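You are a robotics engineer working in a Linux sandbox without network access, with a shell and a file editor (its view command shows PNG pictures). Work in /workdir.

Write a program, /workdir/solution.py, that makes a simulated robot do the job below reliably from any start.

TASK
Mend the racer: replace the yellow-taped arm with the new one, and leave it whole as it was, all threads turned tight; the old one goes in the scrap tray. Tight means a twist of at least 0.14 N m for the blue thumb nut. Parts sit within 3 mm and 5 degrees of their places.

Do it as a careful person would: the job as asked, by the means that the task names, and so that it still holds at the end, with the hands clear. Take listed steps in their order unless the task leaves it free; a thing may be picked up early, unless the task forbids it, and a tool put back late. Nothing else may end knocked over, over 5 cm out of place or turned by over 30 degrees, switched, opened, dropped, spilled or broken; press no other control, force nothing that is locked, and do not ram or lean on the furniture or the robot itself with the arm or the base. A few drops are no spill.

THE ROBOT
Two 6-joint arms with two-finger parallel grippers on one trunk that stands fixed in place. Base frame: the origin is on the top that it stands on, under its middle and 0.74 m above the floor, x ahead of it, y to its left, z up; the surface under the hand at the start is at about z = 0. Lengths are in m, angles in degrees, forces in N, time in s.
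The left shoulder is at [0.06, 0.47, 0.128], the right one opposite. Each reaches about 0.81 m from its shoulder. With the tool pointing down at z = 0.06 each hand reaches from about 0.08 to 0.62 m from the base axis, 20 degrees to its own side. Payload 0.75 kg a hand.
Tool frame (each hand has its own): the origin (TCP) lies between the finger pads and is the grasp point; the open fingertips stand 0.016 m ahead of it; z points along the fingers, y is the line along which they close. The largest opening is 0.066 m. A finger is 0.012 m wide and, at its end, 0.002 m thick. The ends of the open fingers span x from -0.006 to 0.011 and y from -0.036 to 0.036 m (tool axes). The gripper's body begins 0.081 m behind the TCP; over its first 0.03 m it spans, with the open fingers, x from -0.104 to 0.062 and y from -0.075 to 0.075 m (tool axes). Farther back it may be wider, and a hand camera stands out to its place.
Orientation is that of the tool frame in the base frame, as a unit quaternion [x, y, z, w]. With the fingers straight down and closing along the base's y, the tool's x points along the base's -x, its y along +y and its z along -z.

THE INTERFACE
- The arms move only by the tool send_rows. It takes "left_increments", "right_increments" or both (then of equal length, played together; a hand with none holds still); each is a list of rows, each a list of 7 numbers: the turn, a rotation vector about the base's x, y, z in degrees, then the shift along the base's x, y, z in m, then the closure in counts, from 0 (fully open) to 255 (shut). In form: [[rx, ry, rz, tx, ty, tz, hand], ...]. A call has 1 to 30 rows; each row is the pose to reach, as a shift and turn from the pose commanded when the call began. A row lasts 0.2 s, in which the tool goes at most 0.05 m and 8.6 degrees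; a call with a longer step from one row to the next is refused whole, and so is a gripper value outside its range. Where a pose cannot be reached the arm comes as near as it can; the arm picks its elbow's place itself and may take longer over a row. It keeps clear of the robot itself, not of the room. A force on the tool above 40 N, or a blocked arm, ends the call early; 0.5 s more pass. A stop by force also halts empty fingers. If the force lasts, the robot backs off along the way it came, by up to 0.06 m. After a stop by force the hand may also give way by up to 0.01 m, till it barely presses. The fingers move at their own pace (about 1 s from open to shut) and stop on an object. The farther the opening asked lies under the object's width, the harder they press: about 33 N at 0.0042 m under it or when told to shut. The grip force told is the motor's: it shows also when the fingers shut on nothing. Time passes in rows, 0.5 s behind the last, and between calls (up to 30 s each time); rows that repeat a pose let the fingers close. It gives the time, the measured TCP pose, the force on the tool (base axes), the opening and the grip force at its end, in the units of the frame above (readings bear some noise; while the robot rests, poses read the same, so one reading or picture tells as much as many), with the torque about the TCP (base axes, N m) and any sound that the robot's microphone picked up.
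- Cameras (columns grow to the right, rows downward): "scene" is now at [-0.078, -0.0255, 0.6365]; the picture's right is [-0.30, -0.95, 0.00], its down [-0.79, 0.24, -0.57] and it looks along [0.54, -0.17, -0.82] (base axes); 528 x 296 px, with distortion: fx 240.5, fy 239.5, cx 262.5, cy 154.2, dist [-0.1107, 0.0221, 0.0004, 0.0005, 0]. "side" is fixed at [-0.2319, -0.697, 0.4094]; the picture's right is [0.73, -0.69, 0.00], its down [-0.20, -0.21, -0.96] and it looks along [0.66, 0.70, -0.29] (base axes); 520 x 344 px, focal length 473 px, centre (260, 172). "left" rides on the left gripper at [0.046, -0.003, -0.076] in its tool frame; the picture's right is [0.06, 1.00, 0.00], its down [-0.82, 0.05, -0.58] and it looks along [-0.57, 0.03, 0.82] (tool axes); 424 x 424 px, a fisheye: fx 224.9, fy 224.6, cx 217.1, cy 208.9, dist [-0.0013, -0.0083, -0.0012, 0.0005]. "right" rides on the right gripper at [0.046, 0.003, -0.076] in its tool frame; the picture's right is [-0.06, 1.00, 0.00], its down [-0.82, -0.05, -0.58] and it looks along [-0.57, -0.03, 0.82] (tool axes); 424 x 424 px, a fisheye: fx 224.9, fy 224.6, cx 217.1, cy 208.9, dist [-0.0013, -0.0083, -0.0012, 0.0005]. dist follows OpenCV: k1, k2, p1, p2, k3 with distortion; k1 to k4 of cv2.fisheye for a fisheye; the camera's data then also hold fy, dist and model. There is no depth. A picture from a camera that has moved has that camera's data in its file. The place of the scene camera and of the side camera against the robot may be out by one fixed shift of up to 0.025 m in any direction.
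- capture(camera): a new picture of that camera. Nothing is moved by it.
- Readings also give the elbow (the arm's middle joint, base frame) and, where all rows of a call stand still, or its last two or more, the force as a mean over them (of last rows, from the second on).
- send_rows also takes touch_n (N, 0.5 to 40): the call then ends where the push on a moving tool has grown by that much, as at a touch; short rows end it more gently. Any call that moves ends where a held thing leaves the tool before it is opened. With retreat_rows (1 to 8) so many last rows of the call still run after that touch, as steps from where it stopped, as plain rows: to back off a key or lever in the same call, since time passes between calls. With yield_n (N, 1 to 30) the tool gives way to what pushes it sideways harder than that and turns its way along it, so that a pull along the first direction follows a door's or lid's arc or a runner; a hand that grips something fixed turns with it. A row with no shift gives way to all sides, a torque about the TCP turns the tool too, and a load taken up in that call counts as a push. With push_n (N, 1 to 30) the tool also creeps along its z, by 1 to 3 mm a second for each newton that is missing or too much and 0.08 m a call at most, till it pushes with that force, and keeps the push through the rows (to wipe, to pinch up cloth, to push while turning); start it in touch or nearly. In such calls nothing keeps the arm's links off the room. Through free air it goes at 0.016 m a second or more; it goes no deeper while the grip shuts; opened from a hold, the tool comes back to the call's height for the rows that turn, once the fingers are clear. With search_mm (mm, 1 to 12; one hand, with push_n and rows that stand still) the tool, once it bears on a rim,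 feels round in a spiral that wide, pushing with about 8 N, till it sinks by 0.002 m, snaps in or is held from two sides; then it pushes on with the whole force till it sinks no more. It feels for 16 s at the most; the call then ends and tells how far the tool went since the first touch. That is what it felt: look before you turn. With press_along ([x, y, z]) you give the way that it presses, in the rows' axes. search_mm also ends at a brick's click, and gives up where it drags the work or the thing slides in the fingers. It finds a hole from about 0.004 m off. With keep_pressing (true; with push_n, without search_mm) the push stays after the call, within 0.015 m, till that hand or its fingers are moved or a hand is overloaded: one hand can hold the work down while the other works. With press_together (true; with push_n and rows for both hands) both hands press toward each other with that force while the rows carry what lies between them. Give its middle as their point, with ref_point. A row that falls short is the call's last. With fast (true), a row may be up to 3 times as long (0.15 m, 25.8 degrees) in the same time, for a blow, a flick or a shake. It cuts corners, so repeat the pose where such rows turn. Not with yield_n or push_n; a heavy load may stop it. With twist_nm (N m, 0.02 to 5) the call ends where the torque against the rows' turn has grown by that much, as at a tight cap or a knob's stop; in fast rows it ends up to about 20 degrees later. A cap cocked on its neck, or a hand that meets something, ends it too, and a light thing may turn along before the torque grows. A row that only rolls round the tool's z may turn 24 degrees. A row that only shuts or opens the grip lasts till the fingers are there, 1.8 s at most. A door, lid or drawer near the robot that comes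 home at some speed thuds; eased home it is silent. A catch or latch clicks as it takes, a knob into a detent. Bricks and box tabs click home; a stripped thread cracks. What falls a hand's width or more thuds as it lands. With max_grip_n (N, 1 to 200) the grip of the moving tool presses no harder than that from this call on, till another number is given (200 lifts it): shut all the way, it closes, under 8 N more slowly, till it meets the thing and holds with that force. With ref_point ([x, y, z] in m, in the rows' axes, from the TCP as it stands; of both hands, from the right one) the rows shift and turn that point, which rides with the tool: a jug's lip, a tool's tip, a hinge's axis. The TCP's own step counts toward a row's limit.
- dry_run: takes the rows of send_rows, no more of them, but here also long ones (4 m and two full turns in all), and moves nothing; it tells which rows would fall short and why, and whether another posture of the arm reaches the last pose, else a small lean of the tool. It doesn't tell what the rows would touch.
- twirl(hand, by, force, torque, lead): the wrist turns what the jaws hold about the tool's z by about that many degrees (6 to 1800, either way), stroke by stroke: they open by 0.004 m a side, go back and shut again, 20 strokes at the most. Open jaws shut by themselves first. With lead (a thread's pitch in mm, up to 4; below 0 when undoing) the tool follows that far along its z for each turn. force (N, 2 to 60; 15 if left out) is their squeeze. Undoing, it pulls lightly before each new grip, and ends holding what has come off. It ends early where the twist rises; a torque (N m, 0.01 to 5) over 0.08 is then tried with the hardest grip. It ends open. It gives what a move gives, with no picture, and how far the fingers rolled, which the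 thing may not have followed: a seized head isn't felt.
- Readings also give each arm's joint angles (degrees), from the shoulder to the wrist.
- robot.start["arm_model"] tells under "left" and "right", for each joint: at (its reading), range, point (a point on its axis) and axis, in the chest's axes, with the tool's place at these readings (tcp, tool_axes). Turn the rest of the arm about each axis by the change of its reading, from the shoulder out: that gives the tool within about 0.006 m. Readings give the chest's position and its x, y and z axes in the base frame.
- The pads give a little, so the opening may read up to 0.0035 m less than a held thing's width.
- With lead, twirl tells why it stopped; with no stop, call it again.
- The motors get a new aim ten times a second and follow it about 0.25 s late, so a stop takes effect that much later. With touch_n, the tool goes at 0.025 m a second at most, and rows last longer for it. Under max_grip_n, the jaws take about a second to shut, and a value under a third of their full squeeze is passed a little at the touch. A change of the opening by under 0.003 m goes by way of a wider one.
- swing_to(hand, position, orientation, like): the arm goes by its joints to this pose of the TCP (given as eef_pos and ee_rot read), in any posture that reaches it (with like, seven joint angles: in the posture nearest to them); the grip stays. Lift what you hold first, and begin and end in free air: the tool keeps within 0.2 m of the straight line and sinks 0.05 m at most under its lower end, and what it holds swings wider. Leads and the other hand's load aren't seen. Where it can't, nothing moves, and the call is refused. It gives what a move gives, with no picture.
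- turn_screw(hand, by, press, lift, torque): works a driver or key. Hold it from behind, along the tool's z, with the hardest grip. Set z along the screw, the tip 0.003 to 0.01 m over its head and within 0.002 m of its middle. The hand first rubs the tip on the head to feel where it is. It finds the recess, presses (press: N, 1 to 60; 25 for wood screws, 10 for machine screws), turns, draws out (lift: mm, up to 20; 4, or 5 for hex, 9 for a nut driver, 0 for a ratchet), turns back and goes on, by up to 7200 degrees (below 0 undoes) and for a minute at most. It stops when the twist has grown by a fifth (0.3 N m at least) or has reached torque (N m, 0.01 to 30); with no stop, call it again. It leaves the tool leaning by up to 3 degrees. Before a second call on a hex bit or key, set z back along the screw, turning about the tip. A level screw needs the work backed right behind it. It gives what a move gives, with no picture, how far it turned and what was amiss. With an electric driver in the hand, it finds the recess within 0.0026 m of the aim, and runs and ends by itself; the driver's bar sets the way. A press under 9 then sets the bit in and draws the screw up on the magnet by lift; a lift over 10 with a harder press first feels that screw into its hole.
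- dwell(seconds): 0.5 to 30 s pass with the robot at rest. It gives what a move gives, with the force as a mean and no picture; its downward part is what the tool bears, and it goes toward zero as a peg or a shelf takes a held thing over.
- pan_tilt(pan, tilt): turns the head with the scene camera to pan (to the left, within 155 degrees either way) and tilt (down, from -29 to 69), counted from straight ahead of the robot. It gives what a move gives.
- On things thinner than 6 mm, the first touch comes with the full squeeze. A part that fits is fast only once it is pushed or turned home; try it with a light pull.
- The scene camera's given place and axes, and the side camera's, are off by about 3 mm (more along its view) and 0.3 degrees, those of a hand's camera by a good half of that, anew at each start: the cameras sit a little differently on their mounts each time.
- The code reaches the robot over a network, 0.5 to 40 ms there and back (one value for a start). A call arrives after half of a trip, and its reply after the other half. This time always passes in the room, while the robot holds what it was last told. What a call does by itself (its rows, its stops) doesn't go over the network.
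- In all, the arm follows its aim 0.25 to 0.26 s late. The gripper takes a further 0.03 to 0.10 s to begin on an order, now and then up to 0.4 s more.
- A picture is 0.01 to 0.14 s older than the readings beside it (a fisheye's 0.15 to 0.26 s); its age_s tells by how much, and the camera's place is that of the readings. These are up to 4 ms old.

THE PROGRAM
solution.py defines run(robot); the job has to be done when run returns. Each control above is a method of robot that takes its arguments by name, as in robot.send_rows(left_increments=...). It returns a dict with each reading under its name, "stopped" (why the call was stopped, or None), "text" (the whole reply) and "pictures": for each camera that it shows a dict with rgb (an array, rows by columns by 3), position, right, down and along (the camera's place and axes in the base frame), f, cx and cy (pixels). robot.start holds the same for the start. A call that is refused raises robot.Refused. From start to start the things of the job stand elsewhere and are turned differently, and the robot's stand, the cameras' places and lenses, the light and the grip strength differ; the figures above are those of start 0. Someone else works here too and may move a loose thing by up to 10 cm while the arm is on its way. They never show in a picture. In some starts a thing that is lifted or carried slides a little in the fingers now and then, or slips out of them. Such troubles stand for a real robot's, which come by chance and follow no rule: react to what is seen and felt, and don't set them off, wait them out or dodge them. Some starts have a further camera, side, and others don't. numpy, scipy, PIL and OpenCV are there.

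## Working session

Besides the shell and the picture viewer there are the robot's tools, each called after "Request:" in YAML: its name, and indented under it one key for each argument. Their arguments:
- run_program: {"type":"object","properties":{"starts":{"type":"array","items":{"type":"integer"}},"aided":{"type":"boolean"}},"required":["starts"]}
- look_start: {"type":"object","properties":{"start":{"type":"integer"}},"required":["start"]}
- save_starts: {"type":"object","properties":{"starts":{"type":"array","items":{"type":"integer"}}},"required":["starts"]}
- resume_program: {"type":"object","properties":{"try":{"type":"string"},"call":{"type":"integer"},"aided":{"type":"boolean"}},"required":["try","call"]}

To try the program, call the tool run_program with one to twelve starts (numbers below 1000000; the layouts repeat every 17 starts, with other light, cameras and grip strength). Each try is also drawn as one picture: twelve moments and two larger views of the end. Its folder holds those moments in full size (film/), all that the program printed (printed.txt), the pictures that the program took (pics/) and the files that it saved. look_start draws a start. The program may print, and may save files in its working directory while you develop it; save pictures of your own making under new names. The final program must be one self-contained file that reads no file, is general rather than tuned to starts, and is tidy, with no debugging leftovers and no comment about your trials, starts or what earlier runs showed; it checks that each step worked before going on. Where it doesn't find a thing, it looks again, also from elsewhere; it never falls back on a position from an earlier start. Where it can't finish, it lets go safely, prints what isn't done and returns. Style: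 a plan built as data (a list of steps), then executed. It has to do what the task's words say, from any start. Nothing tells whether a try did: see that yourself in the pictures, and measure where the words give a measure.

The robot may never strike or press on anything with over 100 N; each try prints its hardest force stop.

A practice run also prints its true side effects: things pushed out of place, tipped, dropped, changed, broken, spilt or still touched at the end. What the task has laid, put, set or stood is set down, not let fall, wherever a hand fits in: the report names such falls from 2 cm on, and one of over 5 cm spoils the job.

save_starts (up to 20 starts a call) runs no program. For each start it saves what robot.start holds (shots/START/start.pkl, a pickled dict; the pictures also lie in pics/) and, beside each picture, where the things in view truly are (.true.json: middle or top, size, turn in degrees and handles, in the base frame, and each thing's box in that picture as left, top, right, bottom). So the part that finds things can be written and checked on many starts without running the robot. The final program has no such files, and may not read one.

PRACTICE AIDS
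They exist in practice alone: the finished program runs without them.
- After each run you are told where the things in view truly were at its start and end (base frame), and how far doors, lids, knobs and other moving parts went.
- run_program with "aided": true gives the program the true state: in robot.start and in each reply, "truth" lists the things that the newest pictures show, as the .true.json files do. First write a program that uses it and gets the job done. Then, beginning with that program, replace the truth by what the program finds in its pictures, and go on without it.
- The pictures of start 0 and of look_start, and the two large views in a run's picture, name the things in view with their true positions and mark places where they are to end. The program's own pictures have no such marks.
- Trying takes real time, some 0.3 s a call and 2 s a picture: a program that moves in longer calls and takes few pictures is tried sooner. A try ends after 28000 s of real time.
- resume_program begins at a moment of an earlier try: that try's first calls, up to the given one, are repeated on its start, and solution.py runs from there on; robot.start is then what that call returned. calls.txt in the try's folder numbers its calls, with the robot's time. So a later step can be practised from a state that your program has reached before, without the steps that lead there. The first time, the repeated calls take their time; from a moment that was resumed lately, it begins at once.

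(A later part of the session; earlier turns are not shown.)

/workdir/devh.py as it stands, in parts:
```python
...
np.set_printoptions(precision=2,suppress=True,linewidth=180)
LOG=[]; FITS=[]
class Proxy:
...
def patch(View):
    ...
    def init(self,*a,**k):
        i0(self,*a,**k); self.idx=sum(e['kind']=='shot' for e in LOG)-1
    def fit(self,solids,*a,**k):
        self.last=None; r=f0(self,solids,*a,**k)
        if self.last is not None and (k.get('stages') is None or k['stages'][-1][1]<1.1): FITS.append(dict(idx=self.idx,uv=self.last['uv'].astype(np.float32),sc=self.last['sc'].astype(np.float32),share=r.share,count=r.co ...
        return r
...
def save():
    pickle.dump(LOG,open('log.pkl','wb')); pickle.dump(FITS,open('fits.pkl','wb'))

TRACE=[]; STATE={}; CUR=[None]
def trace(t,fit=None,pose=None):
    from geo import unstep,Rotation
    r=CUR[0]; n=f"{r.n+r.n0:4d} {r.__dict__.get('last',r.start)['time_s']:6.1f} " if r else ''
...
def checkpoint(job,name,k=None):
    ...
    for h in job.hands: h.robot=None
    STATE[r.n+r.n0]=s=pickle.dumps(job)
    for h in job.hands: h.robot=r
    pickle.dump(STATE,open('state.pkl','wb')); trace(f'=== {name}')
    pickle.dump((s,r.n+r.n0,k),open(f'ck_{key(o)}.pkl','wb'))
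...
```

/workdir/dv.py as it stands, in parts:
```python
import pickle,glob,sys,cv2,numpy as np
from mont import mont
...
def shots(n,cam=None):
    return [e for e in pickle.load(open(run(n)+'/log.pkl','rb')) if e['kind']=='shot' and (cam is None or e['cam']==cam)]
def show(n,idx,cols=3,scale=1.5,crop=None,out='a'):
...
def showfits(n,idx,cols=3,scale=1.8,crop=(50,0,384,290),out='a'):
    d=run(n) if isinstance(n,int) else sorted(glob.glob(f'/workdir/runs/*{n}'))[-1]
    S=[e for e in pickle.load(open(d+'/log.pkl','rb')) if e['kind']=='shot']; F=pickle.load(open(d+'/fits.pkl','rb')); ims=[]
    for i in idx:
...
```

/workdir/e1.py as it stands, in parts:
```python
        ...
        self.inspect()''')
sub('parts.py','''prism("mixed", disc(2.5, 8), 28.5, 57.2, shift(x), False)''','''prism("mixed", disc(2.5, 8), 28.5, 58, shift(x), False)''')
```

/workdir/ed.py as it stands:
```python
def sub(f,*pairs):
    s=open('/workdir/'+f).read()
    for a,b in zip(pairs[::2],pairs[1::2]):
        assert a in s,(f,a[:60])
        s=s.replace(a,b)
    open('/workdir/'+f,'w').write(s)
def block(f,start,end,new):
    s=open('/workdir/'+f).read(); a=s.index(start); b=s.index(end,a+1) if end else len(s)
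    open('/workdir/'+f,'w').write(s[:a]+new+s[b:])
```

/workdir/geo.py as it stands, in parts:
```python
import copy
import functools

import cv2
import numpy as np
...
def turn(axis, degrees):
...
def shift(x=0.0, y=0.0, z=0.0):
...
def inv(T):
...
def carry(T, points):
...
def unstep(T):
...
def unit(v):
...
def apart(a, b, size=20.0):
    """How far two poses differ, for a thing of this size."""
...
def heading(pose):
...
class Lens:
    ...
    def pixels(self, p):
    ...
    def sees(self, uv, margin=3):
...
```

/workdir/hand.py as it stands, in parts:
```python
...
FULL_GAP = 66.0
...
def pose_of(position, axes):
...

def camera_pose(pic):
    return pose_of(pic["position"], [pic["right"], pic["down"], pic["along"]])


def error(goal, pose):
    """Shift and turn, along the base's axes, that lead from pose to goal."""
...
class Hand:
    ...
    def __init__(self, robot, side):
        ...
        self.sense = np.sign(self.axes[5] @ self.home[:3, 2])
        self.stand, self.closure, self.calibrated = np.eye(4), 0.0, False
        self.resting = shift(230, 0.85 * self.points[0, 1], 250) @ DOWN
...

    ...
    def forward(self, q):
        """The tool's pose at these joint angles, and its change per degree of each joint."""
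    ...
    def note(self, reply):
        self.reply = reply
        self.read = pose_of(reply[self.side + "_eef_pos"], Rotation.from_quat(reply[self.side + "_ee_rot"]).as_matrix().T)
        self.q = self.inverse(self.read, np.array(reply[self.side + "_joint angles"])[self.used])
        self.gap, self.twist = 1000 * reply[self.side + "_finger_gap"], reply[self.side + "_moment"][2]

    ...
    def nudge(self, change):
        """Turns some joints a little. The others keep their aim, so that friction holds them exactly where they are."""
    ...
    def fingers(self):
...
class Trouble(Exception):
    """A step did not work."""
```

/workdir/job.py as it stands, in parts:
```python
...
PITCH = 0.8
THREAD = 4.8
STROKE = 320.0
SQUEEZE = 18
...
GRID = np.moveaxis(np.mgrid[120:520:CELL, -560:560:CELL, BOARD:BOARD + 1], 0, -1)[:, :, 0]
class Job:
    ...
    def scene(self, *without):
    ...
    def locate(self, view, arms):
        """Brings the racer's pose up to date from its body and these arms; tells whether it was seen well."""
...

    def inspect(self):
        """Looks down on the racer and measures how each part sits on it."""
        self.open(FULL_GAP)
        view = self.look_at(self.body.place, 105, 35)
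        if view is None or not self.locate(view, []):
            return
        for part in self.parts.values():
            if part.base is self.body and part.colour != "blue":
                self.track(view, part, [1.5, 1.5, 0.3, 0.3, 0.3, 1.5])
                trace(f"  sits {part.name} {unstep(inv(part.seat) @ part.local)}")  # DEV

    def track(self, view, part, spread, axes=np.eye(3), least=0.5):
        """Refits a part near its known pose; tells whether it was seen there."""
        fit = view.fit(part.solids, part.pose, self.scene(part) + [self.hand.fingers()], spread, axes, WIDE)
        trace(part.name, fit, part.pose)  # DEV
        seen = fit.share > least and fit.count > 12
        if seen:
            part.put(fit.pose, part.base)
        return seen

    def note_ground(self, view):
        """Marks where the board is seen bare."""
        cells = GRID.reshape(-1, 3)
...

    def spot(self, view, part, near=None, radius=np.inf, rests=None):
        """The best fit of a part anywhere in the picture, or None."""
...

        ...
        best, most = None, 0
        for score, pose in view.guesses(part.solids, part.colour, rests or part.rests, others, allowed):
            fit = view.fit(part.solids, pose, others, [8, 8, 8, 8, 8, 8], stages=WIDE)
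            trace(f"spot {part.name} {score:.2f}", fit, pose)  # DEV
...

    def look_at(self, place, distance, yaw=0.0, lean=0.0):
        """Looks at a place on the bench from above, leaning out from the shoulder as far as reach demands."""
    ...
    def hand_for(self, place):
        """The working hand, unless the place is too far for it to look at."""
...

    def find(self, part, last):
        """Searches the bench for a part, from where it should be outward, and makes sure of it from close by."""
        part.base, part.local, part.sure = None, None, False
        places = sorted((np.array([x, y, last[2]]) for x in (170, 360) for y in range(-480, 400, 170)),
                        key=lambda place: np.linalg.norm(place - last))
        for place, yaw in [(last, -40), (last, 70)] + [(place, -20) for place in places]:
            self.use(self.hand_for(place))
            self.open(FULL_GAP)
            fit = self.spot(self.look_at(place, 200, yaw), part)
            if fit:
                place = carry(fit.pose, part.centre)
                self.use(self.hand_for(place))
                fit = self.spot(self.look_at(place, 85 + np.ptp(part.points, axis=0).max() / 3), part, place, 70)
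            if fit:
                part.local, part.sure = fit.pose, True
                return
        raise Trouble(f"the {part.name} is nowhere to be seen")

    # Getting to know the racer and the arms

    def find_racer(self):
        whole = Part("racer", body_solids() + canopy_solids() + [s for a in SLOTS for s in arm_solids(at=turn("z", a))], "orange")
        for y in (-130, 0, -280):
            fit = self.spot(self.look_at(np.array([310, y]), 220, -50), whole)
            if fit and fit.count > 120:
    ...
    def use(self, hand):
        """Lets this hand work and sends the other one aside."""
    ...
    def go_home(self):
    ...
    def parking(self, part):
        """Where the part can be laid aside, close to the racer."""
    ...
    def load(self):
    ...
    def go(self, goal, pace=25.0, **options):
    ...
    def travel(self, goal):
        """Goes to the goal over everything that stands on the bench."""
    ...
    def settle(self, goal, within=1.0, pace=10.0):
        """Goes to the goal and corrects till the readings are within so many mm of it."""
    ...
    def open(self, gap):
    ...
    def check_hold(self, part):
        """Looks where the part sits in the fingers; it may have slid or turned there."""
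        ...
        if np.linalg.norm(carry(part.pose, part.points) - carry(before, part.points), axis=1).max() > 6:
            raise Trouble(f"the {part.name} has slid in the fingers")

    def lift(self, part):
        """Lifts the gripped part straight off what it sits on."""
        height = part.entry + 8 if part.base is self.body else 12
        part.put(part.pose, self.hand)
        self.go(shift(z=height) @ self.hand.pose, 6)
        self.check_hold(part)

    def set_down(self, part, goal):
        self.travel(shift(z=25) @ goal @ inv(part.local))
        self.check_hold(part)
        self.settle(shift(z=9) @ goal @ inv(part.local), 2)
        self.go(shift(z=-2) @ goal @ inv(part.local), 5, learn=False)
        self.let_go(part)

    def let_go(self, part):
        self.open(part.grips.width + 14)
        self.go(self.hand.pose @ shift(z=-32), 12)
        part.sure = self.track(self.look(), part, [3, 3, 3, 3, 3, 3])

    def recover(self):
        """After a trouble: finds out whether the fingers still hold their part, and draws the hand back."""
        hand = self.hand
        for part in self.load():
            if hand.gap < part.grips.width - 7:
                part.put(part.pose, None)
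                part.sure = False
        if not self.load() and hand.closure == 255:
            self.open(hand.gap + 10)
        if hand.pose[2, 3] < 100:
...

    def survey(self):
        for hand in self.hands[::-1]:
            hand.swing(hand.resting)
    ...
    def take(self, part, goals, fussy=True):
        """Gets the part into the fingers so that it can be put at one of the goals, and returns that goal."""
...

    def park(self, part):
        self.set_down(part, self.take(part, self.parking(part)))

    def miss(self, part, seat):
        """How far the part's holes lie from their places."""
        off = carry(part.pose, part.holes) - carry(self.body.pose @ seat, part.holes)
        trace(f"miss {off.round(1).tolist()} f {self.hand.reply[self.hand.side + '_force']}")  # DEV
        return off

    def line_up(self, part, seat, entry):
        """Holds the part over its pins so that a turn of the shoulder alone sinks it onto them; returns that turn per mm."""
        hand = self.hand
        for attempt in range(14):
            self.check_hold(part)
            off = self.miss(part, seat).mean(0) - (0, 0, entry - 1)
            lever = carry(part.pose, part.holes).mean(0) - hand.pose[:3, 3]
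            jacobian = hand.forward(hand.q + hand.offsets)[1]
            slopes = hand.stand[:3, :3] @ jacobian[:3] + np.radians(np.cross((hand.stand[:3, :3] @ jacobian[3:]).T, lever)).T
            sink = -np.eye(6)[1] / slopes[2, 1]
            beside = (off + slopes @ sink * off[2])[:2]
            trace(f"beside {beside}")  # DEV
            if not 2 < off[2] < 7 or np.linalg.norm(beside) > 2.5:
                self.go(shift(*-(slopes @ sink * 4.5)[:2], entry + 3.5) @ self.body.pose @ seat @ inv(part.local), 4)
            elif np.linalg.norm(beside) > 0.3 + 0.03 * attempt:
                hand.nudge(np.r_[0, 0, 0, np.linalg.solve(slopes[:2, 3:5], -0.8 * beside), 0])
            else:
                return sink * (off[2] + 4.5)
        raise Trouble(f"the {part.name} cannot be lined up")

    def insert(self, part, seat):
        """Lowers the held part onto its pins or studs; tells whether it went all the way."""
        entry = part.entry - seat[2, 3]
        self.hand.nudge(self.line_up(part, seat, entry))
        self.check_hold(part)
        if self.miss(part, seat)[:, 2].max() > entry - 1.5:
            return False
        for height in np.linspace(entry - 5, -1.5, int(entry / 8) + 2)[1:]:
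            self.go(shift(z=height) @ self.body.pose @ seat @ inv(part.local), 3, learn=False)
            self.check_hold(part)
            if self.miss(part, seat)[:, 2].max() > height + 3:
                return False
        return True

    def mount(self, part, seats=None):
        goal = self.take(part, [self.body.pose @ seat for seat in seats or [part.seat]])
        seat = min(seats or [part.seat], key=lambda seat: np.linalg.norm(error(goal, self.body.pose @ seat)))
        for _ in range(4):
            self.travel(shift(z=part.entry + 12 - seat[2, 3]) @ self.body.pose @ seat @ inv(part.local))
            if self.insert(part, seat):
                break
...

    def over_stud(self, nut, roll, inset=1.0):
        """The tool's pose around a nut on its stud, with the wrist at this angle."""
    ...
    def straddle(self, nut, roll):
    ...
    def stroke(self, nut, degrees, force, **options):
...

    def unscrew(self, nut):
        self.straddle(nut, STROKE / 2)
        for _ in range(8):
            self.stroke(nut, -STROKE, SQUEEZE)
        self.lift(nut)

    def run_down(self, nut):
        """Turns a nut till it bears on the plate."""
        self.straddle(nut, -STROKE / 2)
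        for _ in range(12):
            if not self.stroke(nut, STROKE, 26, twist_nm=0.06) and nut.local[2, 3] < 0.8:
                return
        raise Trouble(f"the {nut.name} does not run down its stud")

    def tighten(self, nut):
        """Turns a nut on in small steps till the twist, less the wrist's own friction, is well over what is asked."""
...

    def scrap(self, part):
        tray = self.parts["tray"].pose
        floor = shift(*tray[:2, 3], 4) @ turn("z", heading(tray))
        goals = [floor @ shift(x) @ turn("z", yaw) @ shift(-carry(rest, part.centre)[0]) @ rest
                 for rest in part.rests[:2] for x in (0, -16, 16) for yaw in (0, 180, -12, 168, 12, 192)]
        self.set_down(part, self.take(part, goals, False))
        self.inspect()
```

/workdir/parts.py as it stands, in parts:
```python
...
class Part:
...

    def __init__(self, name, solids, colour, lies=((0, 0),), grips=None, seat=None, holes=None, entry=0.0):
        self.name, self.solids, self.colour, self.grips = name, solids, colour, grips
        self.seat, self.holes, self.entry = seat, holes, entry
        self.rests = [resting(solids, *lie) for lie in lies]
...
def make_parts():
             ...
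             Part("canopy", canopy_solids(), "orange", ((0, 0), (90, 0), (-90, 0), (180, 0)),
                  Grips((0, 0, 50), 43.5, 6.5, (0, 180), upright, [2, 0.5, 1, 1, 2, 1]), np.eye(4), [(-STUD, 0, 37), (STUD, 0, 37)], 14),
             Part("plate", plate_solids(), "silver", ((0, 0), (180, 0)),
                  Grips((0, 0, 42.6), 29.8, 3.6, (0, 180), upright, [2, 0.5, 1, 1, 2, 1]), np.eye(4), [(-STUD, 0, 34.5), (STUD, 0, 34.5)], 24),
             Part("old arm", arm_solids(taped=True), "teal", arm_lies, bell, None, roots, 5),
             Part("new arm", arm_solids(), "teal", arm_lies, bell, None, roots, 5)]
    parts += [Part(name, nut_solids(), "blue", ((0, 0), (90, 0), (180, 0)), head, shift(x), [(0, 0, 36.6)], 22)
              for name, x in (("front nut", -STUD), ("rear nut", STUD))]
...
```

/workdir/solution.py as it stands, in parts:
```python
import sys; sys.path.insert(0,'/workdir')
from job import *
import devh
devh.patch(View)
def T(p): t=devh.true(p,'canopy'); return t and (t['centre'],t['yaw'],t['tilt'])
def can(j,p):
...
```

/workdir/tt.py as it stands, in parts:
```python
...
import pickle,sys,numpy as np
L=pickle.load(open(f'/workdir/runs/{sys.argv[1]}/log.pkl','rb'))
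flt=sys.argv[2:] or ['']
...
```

```bash
cd /workdir; python3 - <<'E'
import pickle
L=pickle.load(open('runs/027_start0/log.pkl','rb'))
print([ {k:v for k,v in e['o'].items() if 'hear' in k or 'sound' in k} for e in L if e['kind']!='shot' and 'heard' in e['o']['text']])
from ed import *
sub('hand.py','''def camera_pose(pic):
    return pose_of(pic["position"], [pic["right"], pic["down"], pic["along"]])


''','',
"self.stand, self.closure, self.calibrated = np.eye(4), 0.0, False","self.stand, self.closure, self.calibrated, self.sounds = np.eye(4), 0.0, False, []",
'''        self.reply = reply
''','''        self.reply = reply
        self.sounds += re.findall("heard: (.*)", reply["text"])
''')
sub('geo.py',"import functools\n","import functools\nimport re\n")
sub('parts.py','nut_solids(), "blue", ((0, 0), (90, 0), (180, 0))','nut_solids(), "blue", ((0, 0), (47, 0), (90, 0), (180, 0))')
block('job.py',"    def inspect(self):","    def track(",'''    def inspect(self):
        """Looks down on the racer and measures how each part sits on it."""
        self.open(FULL_GAP)
        for yaw in (35, -35, 100):
            view = self.look_at(self.body.place, 105, yaw)
            if view is not None and self.locate(view, []):
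                break
        else:
            raise Trouble("the racer is not seen well")
        for part in self.parts.values():
            if part.base is self.body and part.colour != "blue":
                self.track(view, part, [1.5, 1.5, 0.3, 0.3, 0.3, 1.5])
                trace(f"  sits {part.name} {unstep(inv(part.seat) @ part.local)}")  # DEV

    def seated(self, part):
        """Whether the part sits at its place on the racer."""
        if part.base is not self.body:
            return False
        off = inv(part.seat) @ part.local
        return np.linalg.norm(carry(off, part.centre) - part.centre) < 2.5 and np.linalg.norm(unstep(off)[3:]) < 3.5

''')
block('job.py',"    def note_ground(","    def spot(",'''    def ground(self, view, points):
        """Which of these points of the board can be seen, and for those whether they are bare."""
        uv, rays = view.pixels(points), unit(points - view.eye[:3, 3])
        seen = np.flatnonzero(view.lens.sees(uv) & (rays[:, 2] < -0.6))
        seen = seen[np.isinf(cast(self.scene() + [self.hand.fingers()], view.eye[:3, 3], rays[seen])[0])]
        u, v = np.round(uv[seen]).astype(int).T
        return seen, view.tints()[STUFF["ground"]][v, u]

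    def note_ground(self, view):
        seen, bare = self.ground(view, GRID.reshape(-1, 3))
        self.bare.flat[seen] = bare

''')
block('job.py',"    def find(self","    # Getting to know",'''    def find(self, part, last):
        """Searches for a part, from where it should be outward, and makes sure of it from close by."""
        rests = part.rests
        if part.local is not None and np.linalg.norm((last - self.body.place)[:2]) < 130:
            rests = rests + [shift(z=height) @ rests[0] for height in (19, 28)]
        part.base, part.local, part.sure = None, None, False
        places = sorted((np.array([x, y, last[2]]) for x in (170, 360) for y in range(-480, 400, 170)),
                        key=lambda place: np.linalg.norm(place - last))
        for place, yaw in [(last, -40), (last, 70)] + [(place, -20) for place in places]:
            self.use(self.hand_for(place))
            self.open(FULL_GAP)
            fit = self.spot(self.look_at(place, 200, yaw), part, rests=rests)
            if fit:
                place = carry(fit.pose, part.centre)
                self.use(self.hand_for(place))
                view = self.look_at(place, 85 + np.ptp(part.points, axis=0).max() / 3)
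                fit = self.spot(view, part, place, 70, rests, fit.pose)
            if fit:
                part.local, part.sure = fit.pose, True
                return
        part.local = shift(*(last - part.centre))
        raise Trouble(f"the {part.name} is nowhere to be seen")

''')
sub('job.py',"def spot(self, view, part, near=None, radius=np.inf, rests=None):","def spot(self, view, part, near=None, radius=np.inf, rests=None, hint=None):",
"""        for score, pose in view.guesses(part.solids, part.colour, rests or part.rests, others, allowed):
""","""        guesses = view.guesses(part.solids, part.colour, rests or part.rests, others, allowed)
        for score, pose in guesses + [(score, hint) for score, _ in guesses[:1] if hint is not None]:
""")
sub('job.py','''            raise Trouble(f"the {part.name} has slid in the fingers")
''','''            raise Trouble(f"the {part.name} has slid in the fingers")
        return view
''')
block('job.py',"    def lift(self","    def let_go(",'''    def lift(self, part):
        """Lifts the gripped part straight off what it sits on."""
        on_racer = np.linalg.norm(part.place - carry(self.body.pose @ part.seat, part.centre)) < 30
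        part.put(part.pose, self.hand)
        self.go(shift(z=part.entry + 8 if on_racer else 12) @ self.hand.pose, 6)
        self.check_hold(part)

    def set_down(self, part, goal, into=None):
        """Lowers the held part onto the board or into the tray, if that is still as it was seen."""
        self.travel(shift(z=35) @ goal @ inv(part.local))
        view = self.check_hold(part)
        if into is None:
            seen, bare = self.ground(view, carry(goal, part.points) * [1, 1, 0] + [0, 0, BOARD])
            trace(f"room {len(seen)} {bare.sum()}")  # DEV
            if (~bare).sum() > 0.3 * len(seen) + 8:
                self.note_ground(view)
                raise Trouble(f"the place for the {part.name} is taken")
        else:
            before = into.pose
            into.sure = self.track(view, into, [4, 4, 1, 0.5, 0.5, 4])
            if not into.sure:
                raise Trouble(f"the {into.name} is not where it was")
            goal = shift(*(into.pose - before)[:2, 3]) @ goal
        self.settle(shift(z=9) @ goal @ inv(part.local), 2)
        self.go(shift(z=-2) @ goal @ inv(part.local), 5, learn=False)
        self.let_go(part)

''')
block('job.py',"    def park(self","    def miss(",'''    def park(self, part):
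        """Lays a part aside on the board."""
        if not part.sure:
            self.find(part, part.place)
        self.set_down(part, self.take(part, self.parking(part), False))

''')
block('job.py',"    def line_up(","    def over_stud(",'''    def line_up(self, part, seat, entry):
        """Holds the part over its pins so that a turn of the shoulder alone sinks it onto them; returns that turn."""
        hand = self.hand
        for attempt in range(20):
            self.check_hold(part)
            off = self.miss(part, seat).mean(0) - (0, 0, entry - 1)
            lever = carry(part.pose, part.holes).mean(0) - hand.pose[:3, 3]
            jacobian = hand.forward(hand.q + hand.offsets)[1]
            slopes = hand.stand[:3, :3] @ jacobian[:3] + np.radians(np.cross((hand.stand[:3, :3] @ jacobian[3:]).T, lever)).T
            sink = -np.eye(6)[1] / slopes[2, 1]
            beside = (off + slopes @ sink * off[2])[:2]
            askew = np.linalg.norm(np.ptp(self.miss(part, seat)[:, :2], axis=0))
            trace(f"beside {beside} askew {askew:.1f}")  # DEV
            if not 2 < off[2] < 7.5 or np.linalg.norm(beside) > 2.5 or askew > 1.4:
                self.go(shift(*-(slopes @ sink * 4.5)[:2], entry + 3.5) @ self.body.pose @ seat @ inv(part.local), 4)
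            elif np.linalg.norm(beside) > part.leeway * (1 + attempt / 15):
                hand.nudge(np.r_[0, 0, 0, np.linalg.solve(slopes[:2, 3:5], -0.8 * beside), 0])
            else:
                return sink * (off[2] + 4.5)
        raise Trouble(f"the {part.name} cannot be lined up")

    def insert(self, part, seat):
        """Lowers the held part onto its pins or studs; tells whether it went all the way."""
        entry = part.entry - seat[2, 3]
        self.hand.nudge(self.line_up(part, seat, entry))
        self.check_hold(part)
        if self.miss(part, seat)[:, 2].max() > entry - 1.5:
            return False
        for height in np.linspace(entry - 5, -1.5, int(entry / 8) + 2)[1:]:
            self.go(shift(z=height) @ self.body.pose @ seat @ inv(part.local), 3, learn=False)
            self.check_hold(part)
            if self.miss(part, seat)[:, 2].max() > max(height + 4, 2):
                return False
        return True

    def bring(self, part, seats):
        """Takes a part and lowers it onto one of these seats, without letting go; returns that seat."""
        goal = self.take(part, [self.body.pose @ seat for seat in seats])
        seat = min(seats, key=lambda seat: apart(goal, self.body.pose @ seat))
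        for _ in range(4):
            self.travel(shift(z=part.entry + 12 - seat[2, 3]) @ self.body.pose @ seat @ inv(part.local))
            self.hand.sounds.clear()
            if self.insert(part, seat):
                return seat
        raise Trouble(f"the {part.name} does not go onto its place")

    def leave(self, part, seat):
        """Lets go of a part on the racer and sees that it stays on its seat."""
        self.let_go(part)
        if not part.sure or np.abs(self.miss(part, seat)).max() > 3:
            raise Trouble(f"the {part.name} has not stayed at its place")
        part.base, part.local = self.body, seat

    def check_seat(self, part):
        self.inspect()
        if not self.seated(part):
            raise Trouble(f"the {part.name} sits askew")

    def mount(self, part):
        """Puts an arm or the plate in its place, unless it sits there."""
        if not self.seated(part):
            self.leave(part, self.bring(part, [part.seat]))
            self.check_seat(part)

    def snap_on(self, part):
        """Puts the canopy on and pushes till it is heard to snap."""
        self.bring(part, [part.seat])
        for depth in (4, 7, 10):
            if not self.hand.sounds:
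                self.go(shift(z=-depth) @ self.body.pose @ inv(part.local), 3, learn=False)
        if not self.hand.sounds:
            raise Trouble(f"the {part.name} does not snap on")
        self.leave(part, part.seat)
        self.check_seat(part)

    def start_nut(self, nut):
        """Sets a nut on the end of its stud's thread."""
        self.leave(nut, self.bring(nut, [nut.seat @ shift(z=THREAD) @ turn("z", a) for a in range(0, 360, 45)]))

''')
sub('job.py','''        trace(f"miss {off.round(1).tolist()} f {self.hand.reply[self.hand.side + '_force']}")  # DEV
''','''        trace(f"miss {off.round(1).tolist()} f {self.hand.reply[self.hand.side + '_force']}", once=True)  # DEV
''')
block('job.py',"    def unscrew(self","    def run_down(",'''    def unscrew(self, nut):
        """Turns a nut off its thread and lays it aside."""
        if nut.base is self.body:
            self.straddle(nut, STROKE / 2)
            for strokes in range(1, 15):
                self.stroke(nut, -STROKE, SQUEEZE)
                if strokes * STROKE > 360 * (THREAD / PITCH + 1) and nut.local[2, 3] > THREAD:
                    break
            else:
                raise Trouble(f"the {nut.name} does not come off")
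            nut.local = nut.seat @ shift(z=THREAD)
            self.lift(nut)
        self.park(nut)

''')
block('job.py',"    def scrap(self",None,'''    def scrap(self, part):
        """Lays a part into the scrap tray."""
        tray = self.parts["tray"]
        if not tray.sure:
            for held in self.load():
                self.park(held)
            self.find(tray, tray.place)
        floor = shift(*tray.pose[:2, 3], 4) @ turn("z", heading(tray.pose))
        goals = [floor @ shift(x) @ turn("z", yaw) @ shift(-carry(rest, part.centre)[0]) @ rest
                 for rest in part.rests[:2] for x in (0, -16, 16) for yaw in (0, 180, -12, 168, 12, 192)]
        self.set_down(part, self.take(part, goals, False), tray)
        if not part.sure:
            self.find(part, part.place)
        if np.any(np.abs(carry(inv(tray.pose) @ part.pose, part.points)[:, :2]) > (86, 42)):
            raise Trouble(f"the {part.name} does not lie in the tray")

    def withdraw(self, _=None):
        """Lays down what is held and takes the hand away from the bench."""
        for part in self.load():
            self.park(part)
        self.go_home()
''')
sub('job.py',"    def survey(self):\n","    def survey(self, _):\n        \"\"\"Finds the racer, the tray and the new arm.\"\"\"\n")
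sub('parts.py',"holes=None, entry=0.0):","holes=None, entry=0.0, leeway=0.7):","self.seat, self.holes, self.entry = seat, holes, entry","self.seat, self.holes, self.entry, self.leeway = seat, holes, entry, leeway",
"bell, None, roots, 5)","bell, None, roots, 5, 0.4)","(STUD, 0, 37)], 14)","(STUD, 0, 37)], 14, 1.0)")
sub('devh.py',"def trace(t,fit=None,pose=None):\n","def trace(t,fit=None,pose=None,once=False):\n    if once and TRACE and TRACE[-1].endswith(t): return\n")
E
cat > main.py <<'E'
from job import *

PLAN = [
    ("find the racer, the tray and the new arm", Job.survey, "body"),
    ("take off the canopy", Job.park, "canopy"),
    ("take off the front nut", Job.unscrew, "front nut"),
    ("take off the rear nut", Job.unscrew, "rear nut"),
    ("take off the clamp plate", Job.park, "plate"),
    ("lay the taped arm in the scrap tray", Job.scrap, "old arm"),
    ("put in the new arm", Job.mount, "new arm"),
    *[(f"see that {arm} sits on its pins", Job.mount, arm) for arm in ("arm 1", "arm 2", "arm 3")],
    ("put on the clamp plate", Job.mount, "plate"),
    ("set the front nut on its stud", Job.start_nut, "front nut"),
    ("run the front nut down", Job.run_down, "front nut"),
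    ("set the rear nut on its stud", Job.start_nut, "rear nut"),
    ("run the rear nut down", Job.run_down, "rear nut"),
    ("turn the front nut tight", Job.tighten, "front nut"),
    ("turn the rear nut tight", Job.tighten, "rear nut"),
    ("put on the canopy", Job.snap_on, "canopy"),
    ("take the hand away", Job.withdraw, "body"),
]
TRIES = 6


def carry_out(robot, job, words, action, name):
    """Does one step, and tries it again after a trouble. Tells whether it was done."""
    for attempt in range(TRIES):
        try:
            if attempt:
                job.recover()
            action(job, job.parts[name])
            return True
        except (Trouble, robot.Refused) as trouble:
            print(f"{words}: {trouble}")
            trace(f"TROUBLE {words}: {trouble}")  # DEV
    return False


@devh.guard  # DEV
def run(robot):
    job = Job(robot)
    for number, entry in enumerate(PLAN):
        if not carry_out(robot, job, *entry):
            carry_out(robot, job, *PLAN[-1])
            print("Not done:", "; ".join(words for words, _, _ in PLAN[number:-1]))
            return
        devh.checkpoint(job, entry[0], number + 1)  # DEV
    print("The racer is mended.")
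E
cat > build.py <<'E'
"""build.py [dev]: writes solution.py"""
import sys,re
dev='dev' in sys.argv
if dev:
    open('/workdir/solution.py','w').write("import sys; sys.path.insert(0,'/workdir')\nfrom main import run\nimport devh,sight\ndevh.patch(sight.View)\n"); sys.exit()
out=[open('/workdir/head.txt').read().rstrip('\n')+'\n\n']
for m in ('geo','sight','parts','hand','job','main'):
    L=[l for l in open(f'/workdir/{m}.py').read().split('\n') if not l.rstrip().endswith('# DEV') and not re.match(r'from (geo|sight|parts|hand|job) import',l)]
    out.append('\n'.join(L).strip('\n')+'\n\n\n')
s=re.sub(r'\n{4,}','\n\n\n',''.join(out)).rstrip('\n')+'\n'
open('/workdir/solution.py','w').write(s)
E
echo '"""Mends the racer."""' > head.txt; python3 build.py && python3 -c "import solution" && wc solution.py; python3 build.py dev; python3 -c "import solution"; grep -n "heard" runs/027_start0/calls.txt | head -3; df -h /workdir | tail -1; free -g | head -2; du -sh runs/021_start0
```

```text
[{'heard': 'snap'}, {'heard': 'pop'}]
 1410  8529 69086 solution.py
/dev/vda        252G  2.4G   79G   3% /
               total        used        free      shared  buff/cache   available
Mem:               3           0           3           0           0           3
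99M	runs/021_start0
```

```bash
cd /workdir; python3 - <<'E'
from ed import *
sub('hand.py','''        self.sounds += re.findall("heard: (.*)", reply["text"])
''','''        self.sounds += [reply["heard"]] if reply.get("heard") else []
''')
sub('geo.py',"import re\n","")
sub('devh.py',"LOG=[]; FITS=[]","""class Stream:
    def __init__(s,f): s.f=f; s.shots=0
    def append(s,e):
        s.shots+=e.get('kind')=='shot'
        with open(s.f,'ab') as f: pickle.dump(e,f)
def read(path):
    out=[]
    with open(path,'rb') as f:
        while True:
            try: e=pickle.load(f)
            except (EOFError,pickle.UnpicklingError): return out
            if isinstance(e,list): return e
            out.append(e)
LOG=Stream('log.pkl'); FITS=Stream('fits.pkl')""",
"self.idx=sum(e['kind']=='shot' for e in LOG)-1","self.idx=LOG.shots-1",
",n=len(solids),args=(solids,a,k)))",",n=len(solids)))",
"    pickle.dump(LOG,open('log.pkl','wb')); pickle.dump(FITS,open('fits.pkl','wb'))","    trace(f'cpu {time.process_time():.0f}')",
"    STATE[r.n+r.n0]=s=pickle.dumps(job)","    s=pickle.dumps(job)",
"    pickle.dump(STATE,open('state.pkl','wb')); trace(f'=== {name}')","    trace(f'=== {name}')")
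sub('dv.py',"import pickle,glob","from devh import read\nimport pickle,glob","pickle.load(open(run(n)+'/log.pkl','rb'))","read(run(n)+'/log.pkl')","pickle.load(open(d+'/log.pkl','rb'))","read(d+'/log.pkl')","pickle.load(open(d+'/fits.pkl','rb'))","read(d+'/fits.pkl')")
sub('tt.py',"L=pickle.load(open(f'/workdir/runs/{sys.argv[1]}/log.pkl','rb'))","from devh import read\nL=read(f'/workdir/runs/{sys.argv[1]}/log.pkl')")
sub('main.py','''            print(f"{words}: {trouble}")
''','''            print(f"{words}: {trouble}") if attempt == TRIES - 1 else None
''')
E
python3 -c "import solution"; cat solution.py
```

```text
import sys; sys.path.insert(0,'/workdir')
from main import run
import devh,sight
devh.patch(sight.View)
```

Request:
run_program:
  starts: [1,2,3,4,8,9]
  aided: true

```text
start 1: the program ran to its end; ended at 541 s after 320 calls; force stops 0; side effects: none; picture: runs/028_start1/film.png
truly, at the start (base frame, m): arm middle [0.377, -0.172, 0.038], turned -45.0 degrees; arm middle [0.377, -0.078, 0.038], turned 45.0 degrees; arm middle [0.283, -0.078, 0.038], turned 135.0 degrees; arm middle [0.397, -0.298, 0.038], turned -73.0 degrees; silver clamp plate middle [0.33, -0.125, 0.041], turned -90.0 degrees; orange canopy middle [0.33, -0.125, 0.051], turned -90.0 degrees; yellow-taped arm middle [0.283, -0.172, 0.038], turned -135.0 degrees; scrap top [0.42, 0.08, 0.013], turned -90.0 degrees; racer body middle [0.334, -0.125, 0.034], turned -90.0 degrees; green repair board middle [0.33, -0.125, 0.014], turned -90.0 degrees; scrap tray middle [0.42, 0.08, 0.023], turned -90.0 degrees; racer leaflet middle [0.607, -0.21, 0.133], turned -93.0 degrees; landing pad middle [0.366, 0.37, 0.001], its own corners [[0.209, 0.537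, 0.001], [0.205, 0.21, 0.001], [0.535, 0.212, 0.001], [0.425, 0.393, 0.001]], 88% lying open
truly, at the end (base frame, m): arm middle [0.377, -0.173, 0.038], turned -45.0 degrees; arm middle [0.377, -0.078, 0.038], turned 45.0 degrees; arm middle [0.282, -0.078, 0.038], turned 135.0 degrees; arm middle [0.283, -0.173, 0.038], turned -135.0 degrees; silver clamp plate middle [0.33, -0.125, 0.041], turned -90.0 degrees; blue thumb nut middle [0.325, -0.206, 0.016], turned -155.0 degrees; blue thumb nut middle [0.268, 0.016, 0.016], turned -56.0 degrees; orange canopy middle [0.283, -0.284, 0.023], turned -90.0 degrees; yellow-taped arm middle [0.419, 0.067, 0.034], turned -97.0 degrees; scrap top [0.42, 0.08, 0.013], turned -90.0 degrees; landing pad middle [0.366, 0.37, 0.001], its own corners [[0.209, 0.537, 0.001], [0.205, 0.21, 0.001], [0.535, 0.212, 0.001], [0.425, 0.393, 0.001]], 88% lying open; racer body middle [0.334, -0.125, 0.034], turned -90.0 degrees; green repair board middle [0.33, -0.125, 0.014], turned -90.0 degrees; scrap tray middle [0.42, 0.08, 0.023], turned -90.0 degrees
set the front nut on its stud: no grip takes the front nut to its place
Not done: set the front nut on its stud; run the front nut down; set the rear nut on its stud; run the rear nut down; turn the front nut tight; turn the rear nut tight; put on the canopy

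start 2: the program ran to its end; ended at 678 s after 414 calls; force stops 0; side effects: none; picture: runs/028_start2/film.png
truly, at the start (base frame, m): arm middle [0.377, -0.122, 0.038], turned -45.0 degrees; arm middle [0.377, -0.028, 0.038], turned 45.0 degrees; arm middle [0.283, -0.028, 0.038], turned 135.0 degrees; arm middle [0.423, -0.27, 0.038], turned 55.0 degrees; silver clamp plate middle [0.33, -0.075, 0.041], turned -90.0 degrees; orange canopy middle [0.33, -0.075, 0.051], turned -90.0 degrees; yellow-taped arm middle [0.283, -0.122, 0.038], turned -135.0 degrees; scrap top [0.42, 0.13, 0.013], turned -90.0 degrees; scrap tray middle [0.42, 0.13, 0.023], turned -90.0 degrees; racer body middle [0.334, -0.075, 0.034], turned -90.0 degrees; green repair board middle [0.33, -0.075, 0.014], turned -90.0 degrees; racer leaflet middle [0.602, -0.066, 0.133], turned -89.0 degrees; landing pad middle [0.366, 0.42, 0.001], its own corners [[0.209, 0.587, 0.001], [0.205, 0.26, 0.001], [0.535, 0.262, 0.001], [0.425, 0.443, 0.001]], 88% lying open; blue wire reel middle [0.699, -0.435, 0.377], turned 90.0 degrees; grey wire reel middle [0.699, 0.315, 0.377], turned 90.0 degrees
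truly, at the end (base frame, m): arm middle [0.322, -0.036, 0.041], turned -79.0 degrees; arm middle [0.376, 0.041, 0.041], turned 10.0 degrees; arm middle [0.3, 0.095, 0.053], turned 99.0 degrees; arm middle [0.245, 0.017, 0.052], turned -168.0 degrees; silver clamp plate middle [0.31, 0.029, 0.051], turned -125.0 degrees; blue thumb nut middle [0.275, 0.054, 0.059], turned 138.0 degrees; orange canopy middle [0.294, -0.225, 0.023], turned -90.0 degrees; yellow-taped arm middle [0.422, 0.134, 0.034], turned -100.0 degrees; scrap top [0.423, 0.147, 0.013], turned -92.0 degrees; racer body middle [0.313, 0.027, 0.042], turned -125.0 degrees; green repair board middle [0.33, -0.075, 0.014], turned -90.0 degrees; scrap tray middle [0.423, 0.147, 0.023], turned -92.0 degrees; landing pad middle [0.366, 0.42, 0.001], its own corners [[0.209, 0.587, 0.001], [0.205, 0.26, 0.001], [0.535, 0.262, 0.001], [0.425, 0.443, 0.001]], 88% lying open; racer leaflet middle [0.602, -0.066, 0.133], turned -89.0 degrees
EXC TypeError("'NoneType' object is not subscriptable")

start 3: the program ran to its end; ended at 580 s after 360 calls; force stops 0; side effects: none; picture: runs/028_start3/film.png
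truly, at the start (base frame, m): arm middle [0.377, -0.172, 0.038], turned -45.0 degrees; arm middle [0.377, -0.078, 0.038], turned 45.0 degrees; arm middle [0.283, -0.078, 0.038], turned 135.0 degrees; arm middle [0.368, -0.371, 0.03], turned -168.0 degrees; silver clamp plate middle [0.33, -0.125, 0.041], turned -90.0 degrees; orange canopy middle [0.33, -0.125, 0.051], turned -90.0 degrees; yellow-taped arm middle [0.283, -0.172, 0.038], turned -135.0 degrees; scrap top [0.42, 0.08, 0.013], turned -90.0 degrees; racer body middle [0.334, -0.125, 0.034], turned -90.0 degrees; scrap tray middle [0.42, 0.08, 0.023], turned -90.0 degrees; green repair board middle [0.33, -0.125, 0.014], turned -90.0 degrees; racer leaflet middle [0.594, -0.112, 0.133], turned -90.0 degrees; blue wire reel middle [0.699, -0.485, 0.377], turned 90.0 degrees; landing pad middle [0.366, 0.37, 0.001], its own corners [[0.209, 0.537, 0.001], [0.205, 0.21, 0.001], [0.535, 0.212, 0.001], [0.425, 0.393, 0.001]], 88% lying open
truly, at the end (base frame, m): arm middle [0.377, -0.172, 0.038], turned -45.0 degrees; arm middle [0.377, -0.077, 0.038], turned 46.0 degrees; arm middle [0.283, -0.077, 0.038], turned 135.0 degrees; arm middle [0.283, -0.172, 0.038], turned -135.0 degrees; silver clamp plate middle [0.329, -0.125, 0.041], turned -90.0 degrees; blue thumb nut middle [0.218, -0.002, 0.016], turned -59.0 degrees; blue thumb nut middle [0.32, -0.022, 0.016], turned -54.0 degrees; orange canopy middle [0.298, -0.282, 0.023], turned -90.0 degrees; yellow-taped arm middle [0.421, 0.069, 0.034], turned -98.0 degrees; scrap top [0.42, 0.08, 0.013], turned -90.0 degrees; landing pad middle [0.366, 0.37, 0.001], its own corners [[0.209, 0.537, 0.001], [0.205, 0.21, 0.001], [0.535, 0.212, 0.001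], [0.425, 0.393, 0.001]], 88% lying open; racer body middle [0.334, -0.125, 0.034], turned -90.0 degrees; green repair board middle [0.33, -0.125, 0.014], turned -90.0 degrees; scrap tray middle [0.42, 0.08, 0.023], turned -90.0 degrees
set the front nut on its stud: no grip takes the front nut to its place
Not done: set the front nut on its stud; run the front nut down; set the rear nut on its stud; run the rear nut down; turn the front nut tight; turn the rear nut tight; put on the canopy

start 4: the program ran to its end; ended at 621 s after 362 calls; force stops 0; side effects: none; picture: runs/028_start4/film.png
truly, at the start (base frame, m): arm middle [0.377, -0.072, 0.038], turned -45.0 degrees; arm middle [0.377, 0.023, 0.038], turned 45.0 degrees; arm middle [0.283, 0.022, 0.038], turned 135.0 degrees; arm middle [0.405, -0.199, 0.038], turned -109.0 degrees; silver clamp plate middle [0.33, -0.025, 0.041], turned -90.0 degrees; orange canopy middle [0.33, -0.025, 0.051], turned -90.0 degrees; yellow-taped arm middle [0.283, -0.072, 0.038], turned -135.0 degrees; scrap top [0.42, 0.18, 0.013], turned -90.0 degrees; scrap tray middle [0.42, 0.18, 0.023], turned -90.0 degrees; racer body middle [0.334, -0.025, 0.034], turned -90.0 degrees; green repair board middle [0.33, -0.025, 0.014], turned -90.0 degrees; racer leaflet middle [0.595, -0.026, 0.133], turned -92.0 degrees; landing pad middle [0.366, 0.47, 0.001], its own corners [[0.208, 0.637, 0.001], [0.205, 0.31, 0.001], [0.535, 0.312, 0.001], [0.425, 0.493, 0.001]], 88% lying open
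truly, at the end (base frame, m): arm middle [0.377, -0.072, 0.038], turned -45.0 degrees; arm middle [0.377, 0.023, 0.038], turned 45.0 degrees; arm middle [0.282, 0.022, 0.038], turned 135.0 degrees; arm middle [0.282, -0.072, 0.038], turned -135.0 degrees; silver clamp plate middle [0.329, -0.024, 0.041], turned 90.0 degrees; blue thumb nut middle [0.301, -0.26, 0.016], turned -150.0 degrees; blue thumb nut middle [0.22, -0.24, 0.016], turned -151.0 degrees; orange canopy middle [0.3, -0.179, 0.023], turned -90.0 degrees; yellow-taped arm middle [0.42, 0.181, 0.034], turned -103.0 degrees; scrap top [0.42, 0.18, 0.013], turned -90.0 degrees; landing pad middle [0.366, 0.47, 0.001], its own corners [[0.208, 0.637, 0.001], [0.205, 0.31, 0.001], [0.535, 0.312, 0.001], [0.425, 0.493, 0.001]], 88% lying open; scrap tray middle [0.42, 0.18, 0.023], turned -90.0 degrees
set the front nut on its stud: no grip takes the front nut to its place
Not done: set the front nut on its stud; run the front nut down; set the rear nut on its stud; run the rear nut down; turn the front nut tight; turn the rear nut tight; put on the canopy

start 8: the program ran to its end; ended at 418 s after 230 calls; force stops 0; side effects: none; picture: runs/028_start8/film.png
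truly, at the start (base frame, m): arm middle [0.377, -0.222, 0.038], turned -45.0 degrees; arm middle [0.377, -0.128, 0.038], turned 45.0 degrees; arm middle [0.283, -0.128, 0.038], turned 135.0 degrees; arm middle [0.466, -0.494, 0.016], turned -122.0 degrees; silver clamp plate middle [0.33, -0.175, 0.041], turned -90.0 degrees; orange canopy middle [0.33, -0.175, 0.051], turned -90.0 degrees; yellow-taped arm middle [0.283, -0.222, 0.038], turned -135.0 degrees; scrap top [0.42, 0.03, 0.013], turned -90.0 degrees; scrap tray middle [0.42, 0.03, 0.023], turned -90.0 degrees; racer body middle [0.334, -0.175, 0.034], turned -90.0 degrees; green repair board middle [0.33, -0.175, 0.014], turned -90.0 degrees; racer leaflet middle [0.588, -0.165, 0.133], turned -89.0 degrees; landing pad middle [0.366, 0.32, 0.001], its own corners [[0.209, 0.487, 0.001], [0.205, 0.16, 0.001], [0.535, 0.162, 0.001], [0.425, 0.343, 0.001]], 88% lying open
truly, at the end (base frame, m): arm middle [0.377, -0.223, 0.038], turned -45.0 degrees; arm middle [0.377, -0.128, 0.038], turned 45.0 degrees; arm middle [0.282, -0.128, 0.038], turned 135.0 degrees; arm middle [0.466, -0.495, 0.016], turned -122.0 degrees; silver clamp plate middle [0.339, -0.423, 0.016], turned -89.0 degrees; blue thumb nut middle [0.262, -0.042, 0.016], turned -62.0 degrees; blue thumb nut middle [0.322, -0.063, 0.016], turned -57.0 degrees; orange canopy middle [0.319, -0.323, 0.023], turned -90.0 degrees; yellow-taped arm middle [0.423, 0.021, 0.034], turned -103.0 degrees; scrap top [0.42, 0.03, 0.013], turned -90.0 degrees; landing pad middle [0.366, 0.32, 0.001], its own corners [[0.209, 0.487, 0.001], [0.205, 0.16, 0.001], [0.535, 0.162, 0.001], [0.425, 0.343, 0.001]], 88% lying open; racer body middle [0.334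, -0.176, 0.034], turned -90.0 degrees; green repair board middle [0.33, -0.175, 0.014], turned -90.0 degrees
put in the new arm: no grip takes the new arm to its place
Not done: put in the new arm; see that arm 1 sits on its pins; see that arm 2 sits on its pins; see that arm 3 sits on its pins; put on the clamp plate; set the front nut on its stud; run the front nut down; set the rear nut on its stud; run the rear nut down; turn the front nut tight; turn the rear nut tight; put on the canopy

start 9: the program ran to its end; ended at 664 s after 383 calls; force stops 0; side effects: none; picture: runs/028_start9/film.png
truly, at the start (base frame, m): arm middle [0.377, -0.172, 0.038], turned -45.0 degrees; arm middle [0.377, -0.078, 0.038], turned 45.0 degrees; arm middle [0.283, -0.078, 0.038], turned 135.0 degrees; arm middle [0.118, -0.08, 0.021], turned 57.0 degrees; silver clamp plate middle [0.33, -0.125, 0.041], turned -90.0 degrees; orange canopy middle [0.33, -0.125, 0.051], turned -90.0 degrees; yellow-taped arm middle [0.283, -0.172, 0.038], turned -135.0 degrees; scrap top [0.42, 0.08, 0.013], turned -90.0 degrees; scrap tray middle [0.42, 0.08, 0.023], turned -90.0 degrees; racer body middle [0.334, -0.125, 0.034], turned -90.0 degrees; green repair board middle [0.33, -0.125, 0.014], turned -90.0 degrees; racer leaflet middle [0.587, -0.138, 0.133], turned -90.0 degrees; landing pad middle [0.366, 0.37, 0.001], its own corners [[0.209, 0.537, 0.001], [0.205, 0.21, 0.001], [0.535, 0.212, 0.001], [0.425, 0.393, 0.001]], 88% lying open; grey wire reel middle [0.699, 0.265, 0.377], turned 90.0 degrees
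truly, at the end (base frame, m): arm middle [0.378, -0.173, 0.038], turned -45.0 degrees; arm middle [0.377, -0.078, 0.038], turned 45.0 degrees; arm middle [0.283, -0.078, 0.038], turned 135.0 degrees; arm middle [0.284, -0.172, 0.038], turned -135.0 degrees; silver clamp plate middle [0.331, -0.126, 0.041], turned -90.0 degrees; blue thumb nut middle [0.322, -0.035, 0.016], turned 17.0 degrees; blue thumb nut middle [0.32, 0.031, 0.018], turned -61.0 degrees; orange canopy middle [0.325, -0.275, 0.023], turned -90.0 degrees; yellow-taped arm middle [0.419, 0.066, 0.034], turned -97.0 degrees; scrap top [0.42, 0.08, 0.013], turned -90.0 degrees; landing pad middle [0.366, 0.37, 0.001], its own corners [[0.209, 0.537, 0.001], [0.205, 0.21, 0.001], [0.535, 0.212, 0.001], [0.425, 0.393, 0.001]], 88% lying open; racer body middle [0.335, -0.125, 0.034], turned -90.0 degrees; green repair board middle [0.33, -0.125, 0.014], turned -90.0 degrees; scrap tray middle [0.42, 0.08, 0.023], turned -90.0 degrees
set the front nut on its stud: no grip takes the front nut to its place
Not done: set the front nut on its stud; run the front nut down; set the rear nut on its stud; run the rear nut down; turn the front nut tight; turn the rear nut tight; put on the canopy
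```

```bash
cd /workdir; for s in 1 2 3 4 8 9; do echo "--- $s"; grep "TROUBLE\|cpu\| ! \|===\|Error" runs/028_start$s/trace.txt | grep -v "=== see" | sed 's/  */ /g' | awk '{k=$0; sub(/^ *[0-9]+ [0-9.]+ /,"",k); if(k!=p) print; p=k}' | cut -c1-150; done
```

```text
--- 1
 36 72.0 === find the racer, the tray and the new arm
 45 86.8 ! send_rows ['heard: pop']
 56 101.8 === take off the canopy
 120 214.8 === take off the front nut
 186 330.3 === take off the rear nut
 207 361.3 === take off the clamp plate
 238 413.0 === lay the taped arm in the scrap tray
 271 458.5 === put in the new arm
 310 506.1 === put on the clamp plate
 319 519.9 TROUBLE set the front nut on its stud: no grip takes the front nut to its place
 320 540.7 cpu 64
--- 2
 32 63.3 === find the racer, the tray and the new arm
 41 78.6 ! send_rows ['heard: pop']
 52 92.9 === take off the canopy
 119 210.2 === take off the front nut
 176 310.3 TROUBLE take off the rear nut: the rear nut has slid in the fingers
 190 333.9 === take off the rear nut
 212 367.1 === take off the clamp plate
 247 424.7 === lay the taped arm in the scrap tray
 281 476.4 === put in the new arm
 322 524.8 === put on the clamp plate
 355 562.2 === set the front nut on its stud
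 405 664.7 ! send_rows ['stopped in row 3 (right hand): the torque grew by the amount asked; the commanded pose is now the measured one']
 406 665.7 === run the front nut down
 411 673.2 TROUBLE set the rear nut on its stud: the rear nut is not where it was
 414 678.4 ! send_rows ['right hand out of reach, approached as far as the arm can: row 4 (row 4: the arm is stretched; short by 0.002 m and 4.0 degre
 414 678.4 TROUBLE set the rear nut on its stud: the arm fell short
TypeError: 'NoneType' object is not subscriptable
 414 678.4 cpu 52
--- 3
 34 67.6 === find the racer, the tray and the new arm
 43 83.2 ! send_rows ['heard: pop']
 54 97.8 === take off the canopy
 117 210.4 === take off the front nut
 181 324.8 === take off the rear nut
 203 354.9 === take off the clamp plate
 229 399.4 === lay the taped arm in the scrap tray
 264 442.2 TROUBLE put in the new arm: the new arm has slid in the fingers
 281 462.2 === put in the new arm
 297 483.1 ! send_rows ['stopped in row 1 (right hand): the held thing left the tool; the commanded pose is now the measured one']
 344 535.4 === put on the clamp plate
 348 541.7 TROUBLE set the front nut on its stud: the front nut is not where it was
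 359 558.6 TROUBLE set the front nut on its stud: no grip takes the front nut to its place
 360 580.4 cpu 67
--- 4
 32 66.7 === find the racer, the tray and the new arm
 41 81.2 ! send_rows ['heard: pop']
 52 96.0 === take off the canopy
 117 210.2 === take off the front nut
 179 320.2 TROUBLE take off the rear nut: the rear nut has slid in the fingers
 195 348.4 === take off the rear nut
 232 407.1 === take off the clamp plate
 255 441.4 === lay the taped arm in the scrap tray
 296 496.3 === put in the new arm
 306 514.9 TROUBLE put on the clamp plate: the plate is not where it was
 353 578.9 === put on the clamp plate
 359 589.9 TROUBLE set the front nut on its stud: no grip takes the front nut to its place
 362 621.4 cpu 74
--- 8
 32 63.9 === find the racer, the tray and the new arm
 40 77.8 ! send_rows ['heard: pop']
 51 91.9 === take off the canopy
 116 204.2 === take off the front nut
 178 314.3 === take off the rear nut
 193 337.6 TROUBLE take off the clamp plate: the plate has slid in the fingers
 202 350.2 === take off the clamp plate
 229 393.7 === lay the taped arm in the scrap tray
 229 393.7 TROUBLE put in the new arm: no grip takes the new arm to its place
 230 418.2 cpu 53
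--- 9
 48 95.4 === find the racer, the tray and the new arm
 56 108.2 ! send_rows ['heard: pop']
 67 122.5 === take off the canopy
 166 299.7 === take off the front nut
 229 410.2 TROUBLE take off the rear nut: the rear nut has slid in the fingers
 240 429.5 === take off the rear nut
 263 467.0 === take off the clamp plate
 295 520.7 === lay the taped arm in the scrap tray
 332 572.4 === put in the new arm
 373 623.4 === put on the clamp plate
 382 637.3 TROUBLE set the front nut on its stud: no grip takes the front nut to its place
 383 664.0 cpu 74
```

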